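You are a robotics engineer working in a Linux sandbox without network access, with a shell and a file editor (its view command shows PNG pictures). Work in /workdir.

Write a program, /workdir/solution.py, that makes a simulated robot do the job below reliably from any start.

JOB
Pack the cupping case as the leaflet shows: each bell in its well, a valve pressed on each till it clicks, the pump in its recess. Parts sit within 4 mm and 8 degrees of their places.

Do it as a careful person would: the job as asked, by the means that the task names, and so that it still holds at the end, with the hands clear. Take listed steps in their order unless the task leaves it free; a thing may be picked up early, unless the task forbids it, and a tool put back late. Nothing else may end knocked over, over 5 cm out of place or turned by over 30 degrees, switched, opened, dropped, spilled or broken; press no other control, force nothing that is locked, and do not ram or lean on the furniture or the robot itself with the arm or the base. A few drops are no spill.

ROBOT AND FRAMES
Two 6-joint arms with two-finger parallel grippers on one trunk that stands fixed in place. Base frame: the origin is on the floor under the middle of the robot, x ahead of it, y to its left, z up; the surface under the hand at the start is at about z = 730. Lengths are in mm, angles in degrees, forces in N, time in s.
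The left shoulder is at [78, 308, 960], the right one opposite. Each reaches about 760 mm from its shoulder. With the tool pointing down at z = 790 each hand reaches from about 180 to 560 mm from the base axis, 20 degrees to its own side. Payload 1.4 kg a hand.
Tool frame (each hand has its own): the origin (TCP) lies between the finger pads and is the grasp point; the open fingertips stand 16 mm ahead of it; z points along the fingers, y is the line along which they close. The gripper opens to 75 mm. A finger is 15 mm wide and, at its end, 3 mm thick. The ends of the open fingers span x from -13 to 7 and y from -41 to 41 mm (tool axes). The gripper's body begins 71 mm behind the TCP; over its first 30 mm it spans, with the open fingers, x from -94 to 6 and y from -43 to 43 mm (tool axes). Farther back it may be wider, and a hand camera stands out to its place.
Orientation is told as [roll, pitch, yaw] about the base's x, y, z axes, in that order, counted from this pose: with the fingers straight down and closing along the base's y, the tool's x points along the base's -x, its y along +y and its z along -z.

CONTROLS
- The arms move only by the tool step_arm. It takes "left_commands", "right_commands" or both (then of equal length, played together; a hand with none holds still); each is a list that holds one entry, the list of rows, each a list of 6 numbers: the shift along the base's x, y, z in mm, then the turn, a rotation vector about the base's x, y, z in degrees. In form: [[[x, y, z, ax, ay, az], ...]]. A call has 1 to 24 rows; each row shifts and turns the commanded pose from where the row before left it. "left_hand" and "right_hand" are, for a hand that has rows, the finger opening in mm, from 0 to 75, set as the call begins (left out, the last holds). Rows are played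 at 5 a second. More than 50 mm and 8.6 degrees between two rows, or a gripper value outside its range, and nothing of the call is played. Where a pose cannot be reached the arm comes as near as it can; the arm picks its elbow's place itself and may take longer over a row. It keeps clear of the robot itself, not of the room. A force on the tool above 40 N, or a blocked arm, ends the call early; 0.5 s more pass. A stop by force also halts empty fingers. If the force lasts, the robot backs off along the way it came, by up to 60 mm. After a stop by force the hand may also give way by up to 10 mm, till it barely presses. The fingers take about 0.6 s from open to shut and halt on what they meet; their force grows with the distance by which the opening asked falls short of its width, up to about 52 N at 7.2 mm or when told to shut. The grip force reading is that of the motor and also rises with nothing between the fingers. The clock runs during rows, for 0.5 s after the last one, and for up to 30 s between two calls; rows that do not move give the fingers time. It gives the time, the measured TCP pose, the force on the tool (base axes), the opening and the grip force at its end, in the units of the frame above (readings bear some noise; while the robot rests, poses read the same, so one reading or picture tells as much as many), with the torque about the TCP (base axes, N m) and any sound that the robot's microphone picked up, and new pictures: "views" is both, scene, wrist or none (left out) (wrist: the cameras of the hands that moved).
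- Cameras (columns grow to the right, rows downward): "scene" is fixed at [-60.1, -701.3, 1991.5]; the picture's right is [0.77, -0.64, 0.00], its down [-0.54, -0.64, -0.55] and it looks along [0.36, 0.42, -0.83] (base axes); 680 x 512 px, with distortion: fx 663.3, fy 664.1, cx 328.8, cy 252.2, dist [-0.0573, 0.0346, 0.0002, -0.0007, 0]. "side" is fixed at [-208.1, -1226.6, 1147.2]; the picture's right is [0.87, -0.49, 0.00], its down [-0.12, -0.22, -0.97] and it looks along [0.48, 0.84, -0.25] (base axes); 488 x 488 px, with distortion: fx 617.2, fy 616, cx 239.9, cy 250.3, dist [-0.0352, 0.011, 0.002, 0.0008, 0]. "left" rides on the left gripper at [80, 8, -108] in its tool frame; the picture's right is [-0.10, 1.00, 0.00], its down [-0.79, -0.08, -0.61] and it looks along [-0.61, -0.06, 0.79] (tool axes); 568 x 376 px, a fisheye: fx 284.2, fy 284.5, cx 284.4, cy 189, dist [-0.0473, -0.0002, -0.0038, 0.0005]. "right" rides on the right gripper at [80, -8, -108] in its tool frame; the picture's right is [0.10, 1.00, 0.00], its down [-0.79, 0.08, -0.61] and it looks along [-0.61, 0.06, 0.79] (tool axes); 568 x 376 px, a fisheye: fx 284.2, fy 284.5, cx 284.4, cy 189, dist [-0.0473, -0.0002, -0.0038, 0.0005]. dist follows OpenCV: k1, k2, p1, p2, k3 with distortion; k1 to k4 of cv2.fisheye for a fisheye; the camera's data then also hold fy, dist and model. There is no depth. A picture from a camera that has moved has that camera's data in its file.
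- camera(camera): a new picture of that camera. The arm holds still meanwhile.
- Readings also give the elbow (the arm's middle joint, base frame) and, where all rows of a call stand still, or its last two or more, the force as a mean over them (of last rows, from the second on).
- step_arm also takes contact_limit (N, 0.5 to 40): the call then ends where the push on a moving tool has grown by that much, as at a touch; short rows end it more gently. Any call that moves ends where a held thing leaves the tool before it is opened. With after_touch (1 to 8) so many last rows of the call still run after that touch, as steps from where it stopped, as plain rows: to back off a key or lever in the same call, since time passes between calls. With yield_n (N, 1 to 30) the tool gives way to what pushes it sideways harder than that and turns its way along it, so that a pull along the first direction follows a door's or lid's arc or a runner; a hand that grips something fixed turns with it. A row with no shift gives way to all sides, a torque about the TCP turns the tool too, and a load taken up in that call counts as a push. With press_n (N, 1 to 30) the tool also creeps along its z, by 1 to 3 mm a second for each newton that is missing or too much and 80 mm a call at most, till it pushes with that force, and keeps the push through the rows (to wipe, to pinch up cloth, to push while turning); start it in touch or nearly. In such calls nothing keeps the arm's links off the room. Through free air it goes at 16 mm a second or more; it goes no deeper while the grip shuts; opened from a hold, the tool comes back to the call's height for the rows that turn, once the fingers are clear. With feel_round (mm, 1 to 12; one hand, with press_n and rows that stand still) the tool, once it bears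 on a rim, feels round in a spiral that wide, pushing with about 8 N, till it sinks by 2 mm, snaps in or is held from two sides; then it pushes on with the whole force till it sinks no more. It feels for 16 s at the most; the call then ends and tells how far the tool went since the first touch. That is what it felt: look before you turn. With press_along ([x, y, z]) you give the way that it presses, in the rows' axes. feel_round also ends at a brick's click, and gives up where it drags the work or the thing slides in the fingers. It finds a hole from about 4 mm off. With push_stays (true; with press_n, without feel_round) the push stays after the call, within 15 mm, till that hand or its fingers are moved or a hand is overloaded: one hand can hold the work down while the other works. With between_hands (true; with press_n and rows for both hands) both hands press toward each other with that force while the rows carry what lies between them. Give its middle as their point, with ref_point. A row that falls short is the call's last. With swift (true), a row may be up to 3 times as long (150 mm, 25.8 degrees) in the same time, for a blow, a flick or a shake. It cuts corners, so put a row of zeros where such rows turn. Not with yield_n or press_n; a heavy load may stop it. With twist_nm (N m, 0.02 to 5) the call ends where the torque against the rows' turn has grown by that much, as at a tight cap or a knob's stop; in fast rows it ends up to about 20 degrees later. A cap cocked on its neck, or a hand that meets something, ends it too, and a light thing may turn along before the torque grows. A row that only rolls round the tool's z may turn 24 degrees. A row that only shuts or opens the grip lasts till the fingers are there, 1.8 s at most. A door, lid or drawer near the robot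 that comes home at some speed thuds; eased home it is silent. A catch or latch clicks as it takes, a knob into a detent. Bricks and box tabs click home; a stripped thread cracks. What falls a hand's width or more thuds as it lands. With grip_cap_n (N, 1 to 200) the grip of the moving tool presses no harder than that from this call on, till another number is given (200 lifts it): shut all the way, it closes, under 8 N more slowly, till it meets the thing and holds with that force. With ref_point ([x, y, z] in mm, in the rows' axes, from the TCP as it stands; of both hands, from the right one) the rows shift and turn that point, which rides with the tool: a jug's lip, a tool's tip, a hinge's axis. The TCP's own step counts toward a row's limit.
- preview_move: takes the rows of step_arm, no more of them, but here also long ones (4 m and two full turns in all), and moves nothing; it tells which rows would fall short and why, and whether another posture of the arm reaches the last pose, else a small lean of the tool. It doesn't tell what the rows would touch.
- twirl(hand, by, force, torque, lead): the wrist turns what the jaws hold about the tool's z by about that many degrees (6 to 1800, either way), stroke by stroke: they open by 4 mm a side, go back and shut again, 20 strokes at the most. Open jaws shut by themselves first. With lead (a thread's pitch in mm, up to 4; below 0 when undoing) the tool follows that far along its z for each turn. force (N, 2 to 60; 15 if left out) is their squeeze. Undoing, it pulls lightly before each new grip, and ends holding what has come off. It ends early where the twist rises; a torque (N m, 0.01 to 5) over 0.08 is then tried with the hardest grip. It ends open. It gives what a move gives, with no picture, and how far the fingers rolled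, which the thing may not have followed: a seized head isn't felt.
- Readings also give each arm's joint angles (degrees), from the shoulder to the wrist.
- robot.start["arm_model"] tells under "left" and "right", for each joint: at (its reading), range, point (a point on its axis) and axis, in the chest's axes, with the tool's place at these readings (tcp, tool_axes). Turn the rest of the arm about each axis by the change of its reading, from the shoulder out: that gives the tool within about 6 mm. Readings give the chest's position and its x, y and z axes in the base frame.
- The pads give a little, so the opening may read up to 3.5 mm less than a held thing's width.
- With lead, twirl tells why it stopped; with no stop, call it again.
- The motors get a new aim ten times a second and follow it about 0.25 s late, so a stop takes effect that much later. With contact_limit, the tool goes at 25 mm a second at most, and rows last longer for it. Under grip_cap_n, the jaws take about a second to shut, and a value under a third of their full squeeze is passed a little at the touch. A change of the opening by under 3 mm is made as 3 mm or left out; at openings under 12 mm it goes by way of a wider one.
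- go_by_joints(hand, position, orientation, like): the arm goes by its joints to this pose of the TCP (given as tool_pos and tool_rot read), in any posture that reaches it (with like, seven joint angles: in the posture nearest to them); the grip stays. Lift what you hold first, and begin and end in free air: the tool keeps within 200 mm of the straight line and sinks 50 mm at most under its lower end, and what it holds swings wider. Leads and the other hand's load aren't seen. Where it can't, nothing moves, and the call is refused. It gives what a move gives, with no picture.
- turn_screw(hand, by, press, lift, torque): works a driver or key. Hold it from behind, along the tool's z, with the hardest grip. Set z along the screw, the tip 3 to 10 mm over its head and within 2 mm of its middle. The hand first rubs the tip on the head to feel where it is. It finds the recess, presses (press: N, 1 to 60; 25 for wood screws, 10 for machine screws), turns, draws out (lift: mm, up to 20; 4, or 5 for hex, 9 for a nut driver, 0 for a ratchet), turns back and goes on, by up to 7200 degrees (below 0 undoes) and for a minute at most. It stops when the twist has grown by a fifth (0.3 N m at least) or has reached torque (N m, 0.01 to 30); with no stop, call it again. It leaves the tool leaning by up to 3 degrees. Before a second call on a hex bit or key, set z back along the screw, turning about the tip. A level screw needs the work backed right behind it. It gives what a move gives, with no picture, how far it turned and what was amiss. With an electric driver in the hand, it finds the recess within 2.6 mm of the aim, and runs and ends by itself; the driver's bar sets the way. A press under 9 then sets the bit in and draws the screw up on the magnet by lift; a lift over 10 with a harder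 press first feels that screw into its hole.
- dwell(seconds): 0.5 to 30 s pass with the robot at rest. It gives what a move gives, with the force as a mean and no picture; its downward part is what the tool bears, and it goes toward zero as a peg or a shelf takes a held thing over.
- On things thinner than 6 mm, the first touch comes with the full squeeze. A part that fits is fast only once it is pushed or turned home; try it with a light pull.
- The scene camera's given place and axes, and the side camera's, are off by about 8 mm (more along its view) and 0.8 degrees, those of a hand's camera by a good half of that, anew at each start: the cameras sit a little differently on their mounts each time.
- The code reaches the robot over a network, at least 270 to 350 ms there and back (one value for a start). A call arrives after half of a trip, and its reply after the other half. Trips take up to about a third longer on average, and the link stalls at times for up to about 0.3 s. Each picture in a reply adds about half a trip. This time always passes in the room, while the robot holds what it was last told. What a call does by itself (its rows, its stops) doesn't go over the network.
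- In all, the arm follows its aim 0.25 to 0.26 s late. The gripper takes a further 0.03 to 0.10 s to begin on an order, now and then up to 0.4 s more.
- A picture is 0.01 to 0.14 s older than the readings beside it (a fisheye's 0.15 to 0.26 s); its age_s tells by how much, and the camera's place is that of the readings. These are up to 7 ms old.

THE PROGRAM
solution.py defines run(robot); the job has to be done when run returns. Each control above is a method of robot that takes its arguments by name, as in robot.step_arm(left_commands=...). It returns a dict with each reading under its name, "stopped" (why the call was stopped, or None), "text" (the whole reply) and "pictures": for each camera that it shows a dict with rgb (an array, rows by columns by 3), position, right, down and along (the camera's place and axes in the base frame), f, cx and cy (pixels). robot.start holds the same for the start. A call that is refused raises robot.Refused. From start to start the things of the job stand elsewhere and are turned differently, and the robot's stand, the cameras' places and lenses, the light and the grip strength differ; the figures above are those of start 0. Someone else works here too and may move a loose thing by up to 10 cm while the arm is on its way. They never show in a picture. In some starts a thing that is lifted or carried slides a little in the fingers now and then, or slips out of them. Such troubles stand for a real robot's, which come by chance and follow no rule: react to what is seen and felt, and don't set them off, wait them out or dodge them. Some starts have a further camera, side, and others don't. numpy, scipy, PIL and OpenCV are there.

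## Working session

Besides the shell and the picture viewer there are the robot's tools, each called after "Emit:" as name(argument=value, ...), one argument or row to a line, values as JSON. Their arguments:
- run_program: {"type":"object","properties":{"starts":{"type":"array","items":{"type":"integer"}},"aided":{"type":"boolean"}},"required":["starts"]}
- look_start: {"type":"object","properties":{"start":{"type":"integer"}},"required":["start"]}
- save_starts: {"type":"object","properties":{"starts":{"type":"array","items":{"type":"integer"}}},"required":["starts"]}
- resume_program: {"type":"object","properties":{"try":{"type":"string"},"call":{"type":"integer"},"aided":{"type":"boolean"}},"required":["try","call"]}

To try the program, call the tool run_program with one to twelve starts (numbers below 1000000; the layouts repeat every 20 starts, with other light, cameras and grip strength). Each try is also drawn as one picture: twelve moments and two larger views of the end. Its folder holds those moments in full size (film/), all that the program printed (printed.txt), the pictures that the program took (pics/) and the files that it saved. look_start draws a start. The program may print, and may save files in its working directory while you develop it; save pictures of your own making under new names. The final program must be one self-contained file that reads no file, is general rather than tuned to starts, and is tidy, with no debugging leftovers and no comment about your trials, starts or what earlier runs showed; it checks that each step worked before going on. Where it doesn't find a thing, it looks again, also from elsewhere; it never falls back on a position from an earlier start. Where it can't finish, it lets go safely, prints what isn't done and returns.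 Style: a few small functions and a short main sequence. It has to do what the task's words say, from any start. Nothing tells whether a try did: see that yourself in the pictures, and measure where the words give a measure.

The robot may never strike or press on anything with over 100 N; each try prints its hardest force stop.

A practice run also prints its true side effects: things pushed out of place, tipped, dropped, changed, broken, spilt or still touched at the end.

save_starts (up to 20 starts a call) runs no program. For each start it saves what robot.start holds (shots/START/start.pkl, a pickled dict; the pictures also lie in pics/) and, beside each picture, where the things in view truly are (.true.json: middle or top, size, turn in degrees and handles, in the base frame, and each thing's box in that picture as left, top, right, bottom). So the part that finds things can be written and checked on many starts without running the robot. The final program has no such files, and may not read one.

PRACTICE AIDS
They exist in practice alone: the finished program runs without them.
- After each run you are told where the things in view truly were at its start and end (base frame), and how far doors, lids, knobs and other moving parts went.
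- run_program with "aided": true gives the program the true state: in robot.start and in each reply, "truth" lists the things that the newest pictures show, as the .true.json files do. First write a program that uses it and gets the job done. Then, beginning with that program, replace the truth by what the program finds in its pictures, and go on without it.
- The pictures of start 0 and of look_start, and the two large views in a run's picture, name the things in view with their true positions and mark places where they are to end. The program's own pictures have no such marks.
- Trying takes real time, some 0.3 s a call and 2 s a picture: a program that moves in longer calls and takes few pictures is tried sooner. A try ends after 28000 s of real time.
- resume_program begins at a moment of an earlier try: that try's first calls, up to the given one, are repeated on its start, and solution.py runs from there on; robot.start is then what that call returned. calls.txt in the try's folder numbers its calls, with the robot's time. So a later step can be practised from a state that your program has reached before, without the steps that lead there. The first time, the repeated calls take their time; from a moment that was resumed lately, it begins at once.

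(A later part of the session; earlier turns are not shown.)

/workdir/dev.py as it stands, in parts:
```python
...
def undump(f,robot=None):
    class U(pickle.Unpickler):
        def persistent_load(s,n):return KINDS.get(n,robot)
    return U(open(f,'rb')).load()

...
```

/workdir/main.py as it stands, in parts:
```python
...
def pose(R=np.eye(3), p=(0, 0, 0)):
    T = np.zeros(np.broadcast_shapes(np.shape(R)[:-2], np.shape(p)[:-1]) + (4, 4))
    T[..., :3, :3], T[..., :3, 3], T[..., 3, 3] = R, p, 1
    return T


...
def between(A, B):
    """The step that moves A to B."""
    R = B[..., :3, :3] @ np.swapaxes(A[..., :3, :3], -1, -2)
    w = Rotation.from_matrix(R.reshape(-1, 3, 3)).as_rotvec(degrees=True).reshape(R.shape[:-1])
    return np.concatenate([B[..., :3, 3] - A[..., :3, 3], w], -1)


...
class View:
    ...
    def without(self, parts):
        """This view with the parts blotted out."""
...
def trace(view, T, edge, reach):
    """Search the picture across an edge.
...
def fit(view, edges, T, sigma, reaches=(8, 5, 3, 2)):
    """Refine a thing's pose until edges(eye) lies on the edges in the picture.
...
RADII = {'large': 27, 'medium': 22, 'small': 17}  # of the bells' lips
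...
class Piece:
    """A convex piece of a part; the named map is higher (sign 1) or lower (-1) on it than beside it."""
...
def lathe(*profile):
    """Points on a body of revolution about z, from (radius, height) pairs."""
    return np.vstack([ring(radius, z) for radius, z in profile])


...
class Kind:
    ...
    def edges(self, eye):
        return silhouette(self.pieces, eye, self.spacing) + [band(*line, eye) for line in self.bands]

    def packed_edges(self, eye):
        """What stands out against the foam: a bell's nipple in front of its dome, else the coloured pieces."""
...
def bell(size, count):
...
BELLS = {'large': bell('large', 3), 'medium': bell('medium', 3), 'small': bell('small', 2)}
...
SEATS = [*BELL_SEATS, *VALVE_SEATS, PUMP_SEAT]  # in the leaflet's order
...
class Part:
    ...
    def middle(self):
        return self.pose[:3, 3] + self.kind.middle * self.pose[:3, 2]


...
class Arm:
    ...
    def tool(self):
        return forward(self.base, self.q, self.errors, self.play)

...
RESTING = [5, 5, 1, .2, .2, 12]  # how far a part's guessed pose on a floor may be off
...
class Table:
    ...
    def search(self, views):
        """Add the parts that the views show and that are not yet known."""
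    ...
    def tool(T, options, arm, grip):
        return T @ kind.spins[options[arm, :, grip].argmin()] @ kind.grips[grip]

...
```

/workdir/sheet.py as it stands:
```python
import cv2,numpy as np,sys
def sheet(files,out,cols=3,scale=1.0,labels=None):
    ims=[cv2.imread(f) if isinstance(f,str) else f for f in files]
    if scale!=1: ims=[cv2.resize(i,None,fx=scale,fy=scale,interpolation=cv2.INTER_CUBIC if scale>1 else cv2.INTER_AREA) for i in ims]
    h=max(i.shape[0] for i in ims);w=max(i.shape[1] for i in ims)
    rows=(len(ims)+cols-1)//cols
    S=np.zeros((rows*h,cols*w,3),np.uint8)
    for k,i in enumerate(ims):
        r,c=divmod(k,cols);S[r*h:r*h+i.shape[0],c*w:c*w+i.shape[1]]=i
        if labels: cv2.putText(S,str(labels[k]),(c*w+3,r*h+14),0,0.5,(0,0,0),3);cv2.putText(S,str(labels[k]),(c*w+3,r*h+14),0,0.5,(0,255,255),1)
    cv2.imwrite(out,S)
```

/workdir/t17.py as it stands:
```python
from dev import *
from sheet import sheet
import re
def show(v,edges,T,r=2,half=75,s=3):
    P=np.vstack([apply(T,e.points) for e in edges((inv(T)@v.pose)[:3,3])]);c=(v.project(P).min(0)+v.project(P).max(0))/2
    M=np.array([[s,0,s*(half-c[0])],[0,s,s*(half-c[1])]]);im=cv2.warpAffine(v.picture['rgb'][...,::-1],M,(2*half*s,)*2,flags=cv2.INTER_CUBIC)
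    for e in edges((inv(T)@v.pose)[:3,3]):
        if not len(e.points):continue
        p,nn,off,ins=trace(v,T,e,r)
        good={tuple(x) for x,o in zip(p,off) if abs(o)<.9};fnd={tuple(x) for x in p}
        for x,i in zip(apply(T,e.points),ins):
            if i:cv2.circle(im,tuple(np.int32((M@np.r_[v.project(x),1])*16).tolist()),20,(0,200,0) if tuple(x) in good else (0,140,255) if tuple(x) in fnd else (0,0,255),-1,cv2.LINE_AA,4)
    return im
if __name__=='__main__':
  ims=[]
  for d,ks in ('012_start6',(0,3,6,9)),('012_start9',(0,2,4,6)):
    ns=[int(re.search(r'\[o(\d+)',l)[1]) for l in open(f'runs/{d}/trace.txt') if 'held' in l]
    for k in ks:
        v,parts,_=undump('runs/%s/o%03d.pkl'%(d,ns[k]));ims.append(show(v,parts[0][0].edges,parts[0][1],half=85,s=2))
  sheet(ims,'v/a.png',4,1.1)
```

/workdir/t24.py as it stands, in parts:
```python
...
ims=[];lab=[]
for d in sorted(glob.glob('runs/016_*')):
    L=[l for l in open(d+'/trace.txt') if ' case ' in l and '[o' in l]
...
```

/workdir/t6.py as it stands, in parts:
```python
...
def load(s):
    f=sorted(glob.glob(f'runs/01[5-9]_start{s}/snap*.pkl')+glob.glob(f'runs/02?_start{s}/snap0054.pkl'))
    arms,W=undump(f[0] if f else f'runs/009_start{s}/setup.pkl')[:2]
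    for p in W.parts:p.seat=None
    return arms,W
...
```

```bash
cd /workdir; awk -F'[# ]' '$2>325&&$2<361' runs/016_start7/trace.txt | cut -c1-150;awk -F'[# ]' '$2>491&&$2<530' runs/016_start7/trace.txt | grep -v ' low '| cut -c1-150;  python3 -c "
import json,glob
for t in json.load(open(glob.glob('shots/15/pics/*scene.true.json')[0]))['things']:print(t)
" | cut -c1-200 | tail -14; python3 - <<'E'
from t17 import *
ims=[]
for d,ns in ('016_start7',(106,108)),('016_start14',(59,70,64,54)):
  for n in ns:
    f='runs/%s/o%03d.pkl'%(d,n);v,parts,_=undump(f);k,T=parts[0];ims.append(show(v,k.packed_edges if n==108 else k.edges,T,half=55,s=4))
sheet(ims,'v/a.png',3)
E
```

```text
#327   case (144, 0.97) [-0.4 -0.6 -0.3  0.1  0.1 -0.1] [o100]
#327   packed 17 1.0 [ 0.1 -0.3  0.3] [o101]
#327 SNAP 
#330 pick valve right 6 True [ 498.7 -496.1  743.2] 75 0.99 [ 0.1  0.7  0.  -0.5] [o102]
#332       low [ 0.5 -1.  20. ] 0 F[-0.3, -0.8, 2.3] 
#333       low [ 1.  -0.1 12.7] 0.71 F[0.5, 0.7, 1.0] 
#334       low [-0.5  0.6  4. ] 0 F[-0.3, -0.4, 2.4] 
#335       low [-0.1  0.3 -0.4] 0 F[0.3, 0.0, 1.5] 
#336   shut 15.9 [ 0.4  0.  -0.3 -0.1 -0.7  0.2] F[-0.1, -1.2, 0.6] 
#339   held 33 0.73 [-0.4 -0.7 -0.1] slid 38 0.93 [-3.2  2.  -9.5] F[-3.4, -1.9, -0.3] 
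#339   case (40, 0.93) [ 1.1 -1.1  0.6  0.   0.2 -0.1] [o104]
#339   packed 36 0.97 [-0.2 -0.1  0.3] [o105]
#341       low [-1.7  0.2 16.2] 0.31 F[0.1, 0.1, 0.4] 
#342       low [-0.8  0.5 12.2] 0.3 F[-6.2, -1.9, 0.4] 
#343       low [-0.2  0.9  8.7] 0.79 F[0.2, 0.1, 0.1] 
#344       low [1.  1.4 6.3] 2.41 F[11.6, 3.4, 1.8] 
#345       low [1.4 1.3 5.6] 5.73 F[4.7, 2.3, 3.7] 
#346       low [1.4 1.2 4.9] 9.01 F[3.5, 2.6, 4.9] 
#347       low [1.3 0.8 4.7] 12.88 F[5.4, 1.5, 5.0] 
#347   BLOCKED (0, 0) 4.75 
#349   held 38 0.9 [ 0.3 -0.6  0.1] slid 43 1.0 [ 2.  -2.2  6.3] F[-0.9, -0.4, -0.7] 
#349   case (54, 0.9) [0.3 0.3 0.4 0.1 0.1 0.2] [o107]
#349   packed 34 0.97 [ 0.3 -0.2  0.2] [o108]
#351       low [ 1.3  0.2 26.7] 0 F[8.2, 4.8, 1.4] 
#352       low [-0.3  0.3 21.7] 0 F[-4.0, -2.9, 0.6] 
#353       low [ 1.   0.7 18.9] 1.18 F[-1.9, -1.1, 1.2] 
#354       low [ 0.  -0.1 14. ] 0.32 F[3.0, 1.1, 0.8] 
#355       low [-0.3 -0.2  9.7] 0.03 F[-0.2, -0.1, 0.8] 
#356       low [0.4 0.2 7.5] 1.81 F[0.1, 0.7, 1.4] 
#357       low [1.7 0.9 5.8] 4.08 F[1.4, -0.7, 1.9] 
#358       low [1.7 0.9 5.1] 7.45 F[3.8, 1.9, 4.0] 
#359       low [1.8 1.  4.8] 11.12 F[2.5, 1.5, 5.2] 
#360       low [2.1 1.2 4.6] 14.89 F[1.9, 1.0, 6.9] 
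#360   BLOCKED (0, 0) 4.58 
#493 map [ 461.9 -100.9] 8 [0, 0, 0, 0, 0] 
#493 SNAP 
#495 pick valve right 6 True [ 499.7 -496.4  743. ] 75 1.0 [-0.3 -0.1  0.5  0.6] [o127]
#501   shut 15.9 [-0.2  1.   0.5 -0.3 -0.4  0.2] F[-0.8, -0.8, 0.2] 
#504   held 38 0.81 [ 0.2 -0.6 -0.1] slid 40 0.85 [ 0.7 -1.4 -0.3] F[-1.5, -1.6, -0.7] 
#504   case (44, 0.96) [-1.3  1.6  0.7 -0.1  0.   0. ] [o129]
#504   packed 34 0.97 [1.  0.8 0.7] [o130]
#511   entered (0, 0) -0.49 
#512       press 8 [-1.8 -0.7 -4.2 -0.2  0.6] F[-0.7, -0.6, 7.5] 
#513       press 12 [-2.6 -0.3 -6.8 -0.2  0.7] F[-2.1, -0.7, 11.2] heard: snap
#514       eased [ 0.  -0.2 -2.7 -0.   0.2] F[-1.6, -0.4, -1.2] 
#517   case (37, 0.86) [ 0.1  0.4  0.5 -0.   0.1  0.1] [o131]
#517   packed 57 0.74 [-0.7  0.5 -0.9] [o132]
#517 SNAP 
#519 pick valve right 16 False [ 361.6 -304.2  742.6] 74 0.9 [ 0.3  1.2 -0.3 -1.8] [o133]
#525   shut 15.6 [ 0.5 -0.4 -0.2 -0.2 -0.3 -0.2] F[2.4, 0.1, -0.3] 
#528   held 47 0.85 [0.5 1.4 0.1] slid 48 0.94 [-0.8  2.   8.9] F[0.7, -0.2, 1.0] 
{'name': 'large cupping bell', 'centre': [302.0, 579.0, 762.0], 'size': [54.0, 54.0, 64.0], 'yaw': -103.0, 'tilt': 0, 'foot_top_z': [730.0, 794.0], 'box': [493, 203, 519, 233]}
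{'name': 'large cupping bell', 'centre': [570.0, 456.0, 766.0], 'size': [54.0, 54.0, 64.0], 'yaw': -32.0, 'tilt': 0, 'foot_top_z': [734.0, 798.0], 'box': [510, 291, 542, 325]}
{'name': 'large cupping bell', 'centre': [318.0, 389.0, 766.0], 'size': [54.0, 54.0, 64.0], 'yaw': 51.0, 'tilt': 0, 'foot_top_z': [734.0, 798.0], 'box': [426, 221, 451, 251]}
{'name': 'small cupping bell', 'centre': [568.0, 269.0, 766.0], 'size': [34.0, 34.0, 64.0], 'yaw': 90.0, 'tilt': 0, 'foot_top_z': [734.0, 798.0], 'box': [431, 313, 451, 344]}
{'name': 'small cupping bell', 'centre': [350.0, 475.0, 766.0], 'size': [34.0, 34.0, 64.0], 'yaw': -1.0, 'tilt': 0, 'foot_top_z': [734.0, 798.0], 'box': [470, 222, 487, 250]}
{'name': 'medium cupping bell', 'centre': [523.0, 358.0, 766.0], 'size': [44.0, 44.0, 64.0], 'yaw': -46.0, 'tilt': 0, 'foot_top_z': [734.0, 798.0], 'box': [458, 285, 483, 318]}
{'name': 'medium cupping bell', 'centre': [422.0, 277.0, 766.0], 'size': [44.0, 44.0, 64.0], 'yaw': 51.0, 'tilt': 0, 'foot_top_z': [734.0, 798.0], 'box': [402, 261, 424, 291]}
{'name': 'hand pump', 'centre': [390.0, -163.0, 750.0], 'size': [198.0, 56.0, 32.0], 'yaw': -79.0, 'tilt': 0, 'foot_top_z': [734.0, 767.0], 'box': [144, 295, 248, 349]}
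{'name': 'cup valve', 'centre': [543.0, -102.0, 742.0], 'size': [17.0, 17.0, 23.0], 'yaw': -87.0, 'tilt': 90, 'foot_top_z': [734.0, 751.0], 'box': [239, 366, 253, 378]}
{'name': 'cup valve', 'centre': [301.0, -84.0, 742.0], 'size': [17.0, 17.0, 23.0], 'yaw': -97.0, 'tilt': 90, 'foot_top_z': [732.0, 752.0], 'box': [228, 274, 236, 285]}
{'name': 'cup valve', 'centre': [560.0, -235.0, 745.0], 'size': [17.0, 17.0, 23.0], 'yaw': 0.0, 'tilt': 0, 'foot_top_z': [734.0, 757.0], 'box': [165, 394, 177, 406]}
{'name': 'cup valve', 'centre': [560.0, -295.0, 745.0], 'size': [17.0, 17.0, 23.0], 'yaw': 0.0, 'tilt': 0, 'foot_top_z': [734.0, 757.0], 'box': [129, 403, 141, 416]}
{'name': 'cup valve', 'centre': [509.0, -90.0, 742.0], 'size': [17.0, 17.0, 23.0], 'yaw': 70.0, 'tilt': 90, 'foot_top_z': [734.0, 751.0], 'box': [241, 352, 255, 361]}
{'name': 'cup valve', 'centre': [522.0, -187.0, 742.0], 'size': [17.0, 17.0, 23.0], 'yaw': 147.0, 'tilt': 90, 'foot_top_z': [734.0, 751.0], 'box': [188, 369, 202, 383]}
```

View /workdir/v/a.png

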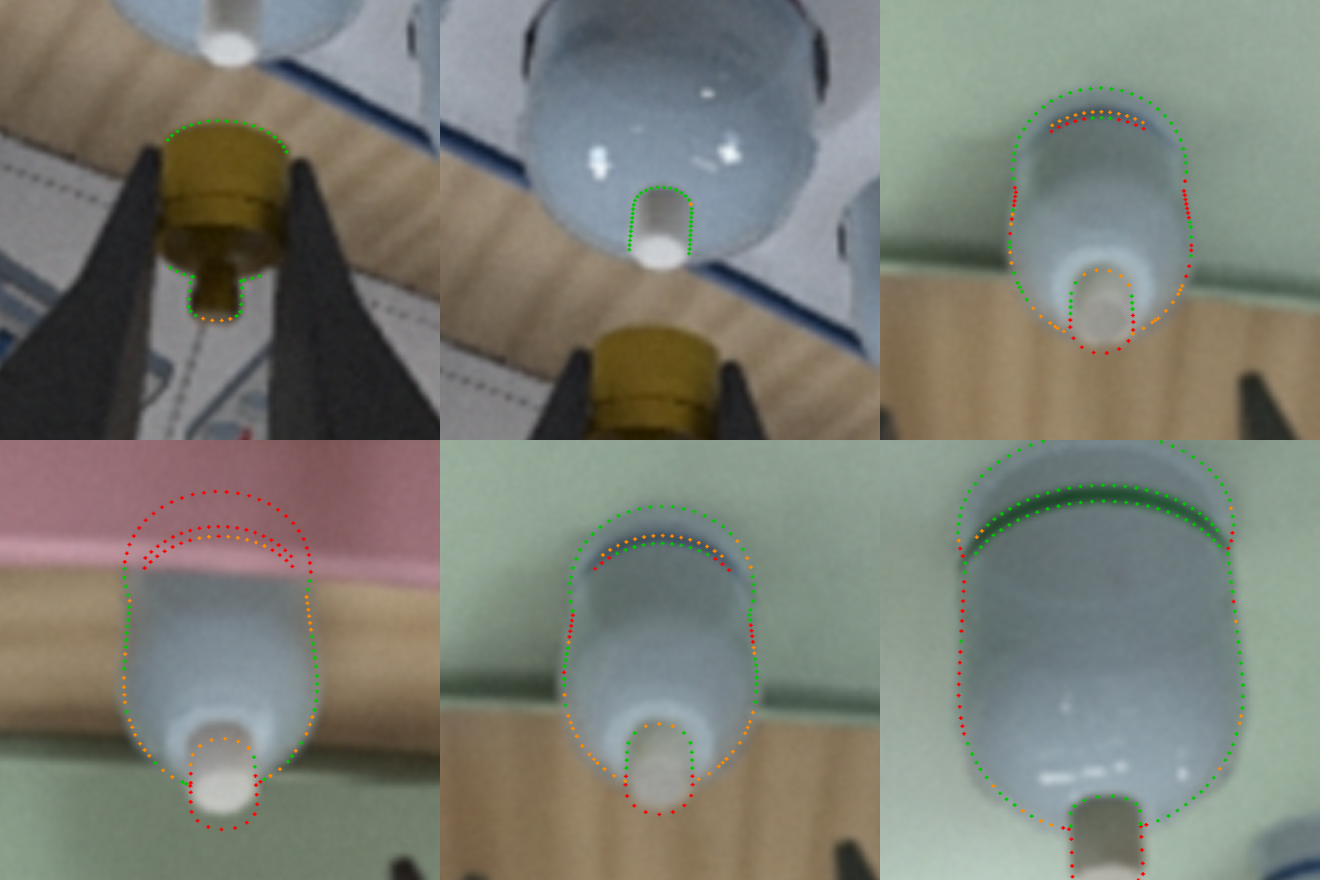

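```bash
cd /workdir; cat > t25.py <<'E'
from dev import *
import re,dataclasses
D={s:[] for s in RADII}
for d in sorted(glob.glob('runs/016_*')):
    for l in open(d+'/trace.txt'):
        m=re.search(r'pick (\w+) bell.*\[o(\d+)',l)
        if m:
            v,parts,_=undump(d+'/o%s.pkl'%m[2]);D[m[1]].append((v,parts[0][1]))
def make(size,semi,top=55):
    lip=RADII[size];wall=lip-1.5
    dome=[(wall*np.cos(a),top-semi+semi*np.sin(a)) for a in np.radians([0,13,26,39,52,65,78])]
    k=BELLS[size]
    return dataclasses.replace(k,pieces=[k.pieces[0],Piece(lathe((wall,2.8),*dome),'blue',1),k.pieces[2]])
def E(k):
    return lambda eye:k.edges(eye)[:2]+k.packed_edges(eye)+k.edges(eye)[3:]
for size in RADII:
    wall=RADII[size]-1.5
    for semi,top in [(20.5,55)]+[(c*wall,t) for t in (54,55,56) for c in (.7,.8,.9,1)]:
        k=make(size,semi,top);F=[fit(v,E(k),T,RESTING,(5,3,2)) for v,T in D[size][:16]]
        print(size,round(semi,1),top,np.mean([f.matched for f in F]).round(),np.sort([f.share for f in F])[[0,1,2,8,-1]],np.mean([f.pose[2,3] for f in F]).round(2))
E
python3 t25.py; grep -h ' held ' runs/01[56]_*/trace.txt | python3 -c "
import sys,re
for l in sys.stdin:
    v=[float(x) for x in re.search(r'\[(.*?)\]',l)[1].split()]
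    if max(abs(v[0]),abs(v[1]))>2.4:print(l[:90])"
```

```text
large 20.5 55 162.0 [0.62 0.71 0.71 0.79 0.83] 734.07
large 17.8 54 164.0 [0.6  0.68 0.7  0.8  0.86] 733.91
large 20.4 54 156.0 [0.64 0.7  0.71 0.74 0.83] 734.38
large 22.9 54 146.0 [0.58 0.62 0.66 0.72 0.8 ] 734.53
large 25.5 54 138.0 [0.55 0.57 0.6  0.71 0.76] 734.44
large 17.8 55 160.0 [0.65 0.66 0.69 0.83 0.91] 733.74
large 20.4 55 163.0 [0.61 0.7  0.72 0.79 0.84] 734.04
large 22.9 55 154.0 [0.61 0.69 0.69 0.77 0.8 ] 734.35
large 25.5 55 146.0 [0.61 0.61 0.63 0.73 0.81] 734.4
large 17.8 56 159.0 [0.65 0.68 0.71 0.8  0.92] 732.91
large 20.4 56 156.0 [0.59 0.66 0.71 0.81 0.88] 733.84
large 22.9 56 150.0 [0.58 0.7  0.72 0.79 0.88] 734.39
large 25.5 56 140.0 [0.59 0.69 0.69 0.75 0.79] 734.76
medium 20.5 55 131.0 [0.67 0.68 0.68 0.74 0.88] 734.89
medium 14.3 54 143.0 [0.62 0.72 0.73 0.79 0.92] 733.76
medium 16.4 54 140.0 [0.67 0.69 0.73 0.79 0.92] 734.39
medium 18.4 54 133.0 [0.65 0.69 0.71 0.76 0.88] 734.99
medium 20.5 54 126.0 [0.64 0.66 0.67 0.72 0.84] 735.19
medium 14.3 55 139.0 [0.64 0.66 0.7  0.75 0.96] 733.36
medium 16.4 55 144.0 [0.66 0.72 0.72 0.78 0.93] 733.79
medium 18.4 55 139.0 [0.67 0.68 0.7  0.78 0.92] 734.4
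medium 20.5 55 131.0 [0.67 0.68 0.68 0.74 0.88] 734.89
medium 14.3 56 111.0 [0.38 0.55 0.59 0.65 0.77] 733.82
medium 16.4 56 122.0 [0.59 0.62 0.66 0.76 0.9 ] 733.6
medium 18.4 56 124.0 [0.58 0.64 0.67 0.76 0.93] 734.18
medium 20.5 56 122.0 [0.57 0.66 0.66 0.76 0.95] 734.69
small 20.5 55 84.0 [0.31 0.32 0.34 0.66 0.76] 733.82
small 10.8 54 100.0 [0.49 0.49 0.52 0.64 0.81] 732.79
small 12.4 54 100.0 [0.48 0.5  0.51 0.68 0.81] 733.15
small 14.0 54 97.0 [0.45 0.46 0.46 0.71 0.82] 733.49
small 15.5 54 91.0 [0.38 0.41 0.42 0.7  0.83] 733.69
small 10.8 55 96.0 [0.46 0.47 0.49 0.61 0.79] 732.66
small 12.4 55 100.0 [0.49 0.49 0.51 0.65 0.78] 732.81
small 14.0 55 100.0 [0.49 0.49 0.49 0.67 0.8 ] 733.16
small 15.5 55 98.0 [0.44 0.45 0.48 0.7  0.82] 733.44
small 10.8 56 74.0 [0.26 0.38 0.43 0.52 0.66] 733.12
small 12.4 56 80.0 [0.44 0.46 0.46 0.54 0.73] 732.92
small 14.0 56 84.0 [0.44 0.44 0.46 0.58 0.77] 732.98
small 15.5 56 85.0 [0.42 0.43 0.44 0.64 0.78] 733.26
#65   held 134 0.73 [-3.1 -3.7  0.2] slid 133 0.73 [-2.6 -4.1  1.1] F[0.1, 0.6, 0.2] 

#165   held 103 0.56 [-0.7 -2.7  0.4] slid 115 0.62 [-0.1 -1.3  3.3] F[0.4, -0.7, 1.3] 

#209   held 100 0.63 [-0.1 -3.  -0.1] slid 102 0.65 [-0.1 -3.3 -0.7] F[-3.2, 0.8, -0.4] 

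#233   held 101 0.63 [-2.9 -2.4  0.1] slid 102 0.63 [-2.9 -2.4 -0.1] F[-1.4, 1.6, -0.5] 

#303   held 77 0.6 [-3.1 -4.8  0.1] slid 79 0.6 [-4.4  0.3  3.1] F[-3.8, 3.0, -0.4] 

#521   held 54 0.29 [-1.  -3.1  0.3] slid 103 0.54 [ 3.2 -3.4  9.2] F[-2.5, 1.4, -1.4] 

#988   held 26 0.14 [-2.6  1.5  0.2] slid 95 0.5 [ 5.  -6.3 15.4] F[2.5, -1.7, 0.8] 

#65   held 97 0.56 [-1.5 -2.9  0.5] slid 104 0.58 [-1.4 -2.1  1.5] F[2.9, 1.8, 0.2] 

#89   held 77 0.46 [-1.1 -3.3  0.2] slid 80 0.47 [-1.  -3.6  0.3] F[-2.1, 2.2, -1.0] 

#155   held 104 0.66 [-1.4 -2.8 -0. ] slid 112 0.71 [-0.7 -3.2  1.7] F[-2.9, 1.6, -0.2] 

#248   held 32 0.19 [-3.2  1.7  0.3] slid 75 0.45 [ 8.4 -7.9 19.5] F[0.4, -0.6, -0.7] 

#98   held 113 0.61 [-0.2 -4.3  0.1] slid 119 0.65 [ 0.2 -4.5  0.8] F[-0.6, 0.0, 0.4] 

#908   held 89 0.5 [ 1.1 -2.6  0.2] slid 98 0.54 [ 2.8 -2.5  4.3] F[-11.2, -5.6, 1.6] 

#1015   held 59 0.34 [ 1.1 -3.1  0.3] slid 100 0.53 [ 4.4  0.  10. ] F[-6.7, -3.1, 0.4] 

#1168   held 55 0.31 [ 0.6 -3.   0.3] slid 103 0.55 [ 4.6 -0.5 11. ] F[-4.0, -1.2, 2.2] 

#1176   held 11 0.06 [-0.9 -4.  -0. ] slid 28 0.15 [  9.3 -12.1   8. ] F[2.5, -1.6, 0.7] 

#687   held 105 0.56 [-1.  -2.5 -0. ] slid 107 0.57 [-0.8 -2.9  0.1] F[-4.3, 1.4, -0.6] 

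#1269   held 96 0.51 [ 0.9 -2.7  0.1] slid 109 0.58 [ 1.5 -3.2  1.5] F[-1.4, 0.4, -0.7] 

#1280   held 33 0.17 [-3.2  0.7  0.4] slid 97 0.52 [ 4.7 -4.7 12.8] F[-0.8, -0.3, 0.0] 

#90   held 99 0.54 [ 0.5 -3.7  0.1] slid 103 0.57 [ 1.1 -4.   1.6] F[0.3, 1.5, -0.2] 

#283   held 71 0.53 [-1.5 -3.3  0. ] slid 73 0.55 [-1.2 -3.7  0.9] F[-0.6, 0.8, -0.3] 

#65   held 113 0.65 [-1.3 -2.6 -0. ] slid 115 0.66 [-1.8 -2.6 -1.3] F[-2.4, 0.3, -0.8] 

#91   held 111 0.63 [ 0.4 -3.6  0. ] slid 117 0.66 [ 0.6 -3.9  0.4] F[1.1, -1.3, 1.0] 

#234   held 69 0.61 [-2.7  0.1 -0.4] slid 74 0.66 [-2.2 -1.6 -1.5] F[-0.1, 0.0, -0.3] 

#65   held 104 0.58 [-0.4 -3.1 -0.1] slid 109 0.6 [ 0.3 -3.8  0.9] F[-2.3, 2.2, -0.6] 

#91   held 105 0.56 [-0.5 -2.5  0.3] slid 119 0.63 [ 0.3 -3.   1.9] F[0.9, 0.1, 0.8] 

#141   held 79 0.52 [-2.8 -4.3 -0.1] slid 88 0.59 [-2.8 -5.8 -1.9] F[-3.5, 3.4, -0.5] 

#165   held 92 0.59 [ 0.1 -3.4  0. ] slid 92 0.59 [ 0.2 -3.6 -0.1] F[1.5, 0.7, -1.6] 

#114   held 114 0.62 [-0.9 -2.5  0. ] slid 121 0.65 [-0.3 -3.1  1. ] F[0.0, -0.2, 0.3] 

#160   held 100 0.66 [-0.3 -4.4  0.1] slid 103 0.67 [-0.  -4.5  0.7] F[-2.2, 1.4, -0.8] 

#232   held 78 0.59 [-0.5 -3.3  0.1] slid 83 0.63 [-0.1 -4.   0.4] F[0.4, 0.2, 0.3] 

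#88   held 130 0.68 [-2.6 -1.1  0.5] slid 133 0.7 [-2.2 -1.2  1.6] F[-2.9, 1.6, -0.7] 

#178   held 80 0.5 [-0.4 -2.5  0.1] slid 88 0.53 [ 1.6 -4.1  3.7] F[0.4, 0.4, -0.6] 

#120   held 123 0.66 [-0.4 -3.5  0.2] slid 124 0.66 [ 0.1 -3.8  1.1] F[1.4, 0.6, -1.2] 

#166   held 115 0.67 [-3.5 -2.9 -0.1] slid 116 0.69 [-3.6 -3.8 -1. ] F[-0.2, 0.6, 0.2] 

#267   held 45 0.28 [-2.6 -1.8  0.2] slid 59 0.36 [-1.2 -3.5  2.4] F[-0.3, 0.2, 0.0] 

#143   held 91 0.48 [-2.7 -4.1  0.4] slid 107 0.57 [-1.6 -4.5  2.8] F[-1.6, 0.0, 0.4] 

#166   held 121 0.72 [-2.2 -4.1 -0. ] slid 122 0.73 [-2.2 -4.4 -0.4] F[0.6, -1.1, 0.7] 

#290   held 75 0.57 [-2.5 -2.1  0.1] slid 82 0.62 [-2.5 -1.   2. ] F[-3.1, 2.1, -0.4] 
```

```bash
cd /workdir; cat runs/016_*/trace.txt | python3 -c "
import sys,re,collections,numpy as np
D=collections.defaultdict(list)
for l in sys.stdin:
    m=re.search(r'pick (.*?) (left|right)',l)
    if m:k=m[1]
    m=re.search(r'shut ([\d.]+)',l)
    if m:D[k].append(float(m[1]))
for k,v in D.items():print(k,len(v),np.percentile(v,[0,5,50,95,100]))
"; python3 - <<'E'
from dev import *
import re
for d in sorted(glob.glob('runs/016_*')):
  for l in [l for l in open(d+'/trace.txt') if 'case None' in l][:2]:
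    n=int(re.search(r'\[o(\d+)',l)[1]);v,_,T=undump(d+'/o%03d.pkl'%n)
    sn=[f for f in sorted(glob.glob(d+'/snap*.pkl')) if int(f[-8:-4])<int(l[1:].split()[0])][-1];arms,W=undump(sn)
    f=fit(v.without([p for p in W.parts if p.seat]),case_edges,T,[4,4,1.5,.3,.3,1])
    seat=[s for s in SEATS if s not in W.packed][0]
    seat=min([p for p in W.parts if p.kind.bands],key=lambda p:norm(p.middle[:2]-v.tool[:2,3]))
    g=fit(v,seat.kind.packed_edges,seat.pose,[2,2,1,.3,.3,.3],(6,4,2.5,2))
    print(d[9:],n,f.matched,f.in_sight,between(T,f.pose),'nipple',g.matched,g.in_sight,between(seat.pose,g.pose)[:3],'tilt',np.degrees(np.arccos(-v.tool[2,2])).round())
E
```

```text
large bell 28 [51.3   51.435 51.9   52.4   52.4  ]
medium bell 24 [41.6   41.715 42.    42.385 42.4  ]
small bell 15 [31.7  31.84 32.2  32.43 32.5 ]
valve 95 [15.6 15.6 15.9 22.1 25. ]
pump 1 [31.1 31.1 31.1 31.1 31.1]
start1 83 25 27 [-0.11 -0.77 -0.74  0.    0.05 -0.  ] nipple 46 48 [ 0.23 -1.23 -0.03] tilt 23.0
start13 59 20 25 [ 0.19 -0.71  0.14 -0.04 -0.03  0.13] nipple 28 31 [ 0.48 -1.01  0.53] tilt 38.0
start13 68 20 24 [-0.64  0.27  0.72 -0.05  0.02  0.28] nipple 23 23 [0.55 0.08 0.41] tilt 52.0
start15 112 46 143 [ 0.67 -0.43 -0.13 -0.05  0.03 -0.1 ] nipple 0 36 [0. 0. 0.] tilt 8.0
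start15 115 28 158 [ 0.18 -0.84 -0.21  0.06  0.02 -0.09] nipple 0 41 [0. 0. 0.] tilt 16.0
start3 61 19 25 [-0.72 -0.51  0.07 -0.03  0.02  0.37] nipple 22 23 [-0.36 -1.   -0.11] tilt 53.0
start3 64 23 32 [-1.62 -2.47  0.34 -0.03  0.04 -0.  ] nipple 22 23 [-0.42 -3.04 -0.63] tilt 52.0
start4 92 24 28 [ 0.02 -0.13 -0.12 -0.03  0.03 -0.11] nipple 41 48 [-0.69 -0.91 -0.01] tilt 23.0
start4 103 17 17 [-0.89  1.13 -0.13  0.    0.03 -0.09] nipple 25 27 [-0.8   0.12  0.04] tilt 38.0
start7 153 20 20 [-0.59 -0.75  0.68  0.06  0.04 -0.19] nipple 24 25 [ 0.18 -1.17  0.01] tilt 38.0
start7 156 20 22 [-0.67 -0.1   0.64 -0.01  0.05 -0.2 ] nipple 25 25 [ 0.08 -0.72  0.12] tilt 38.0
```

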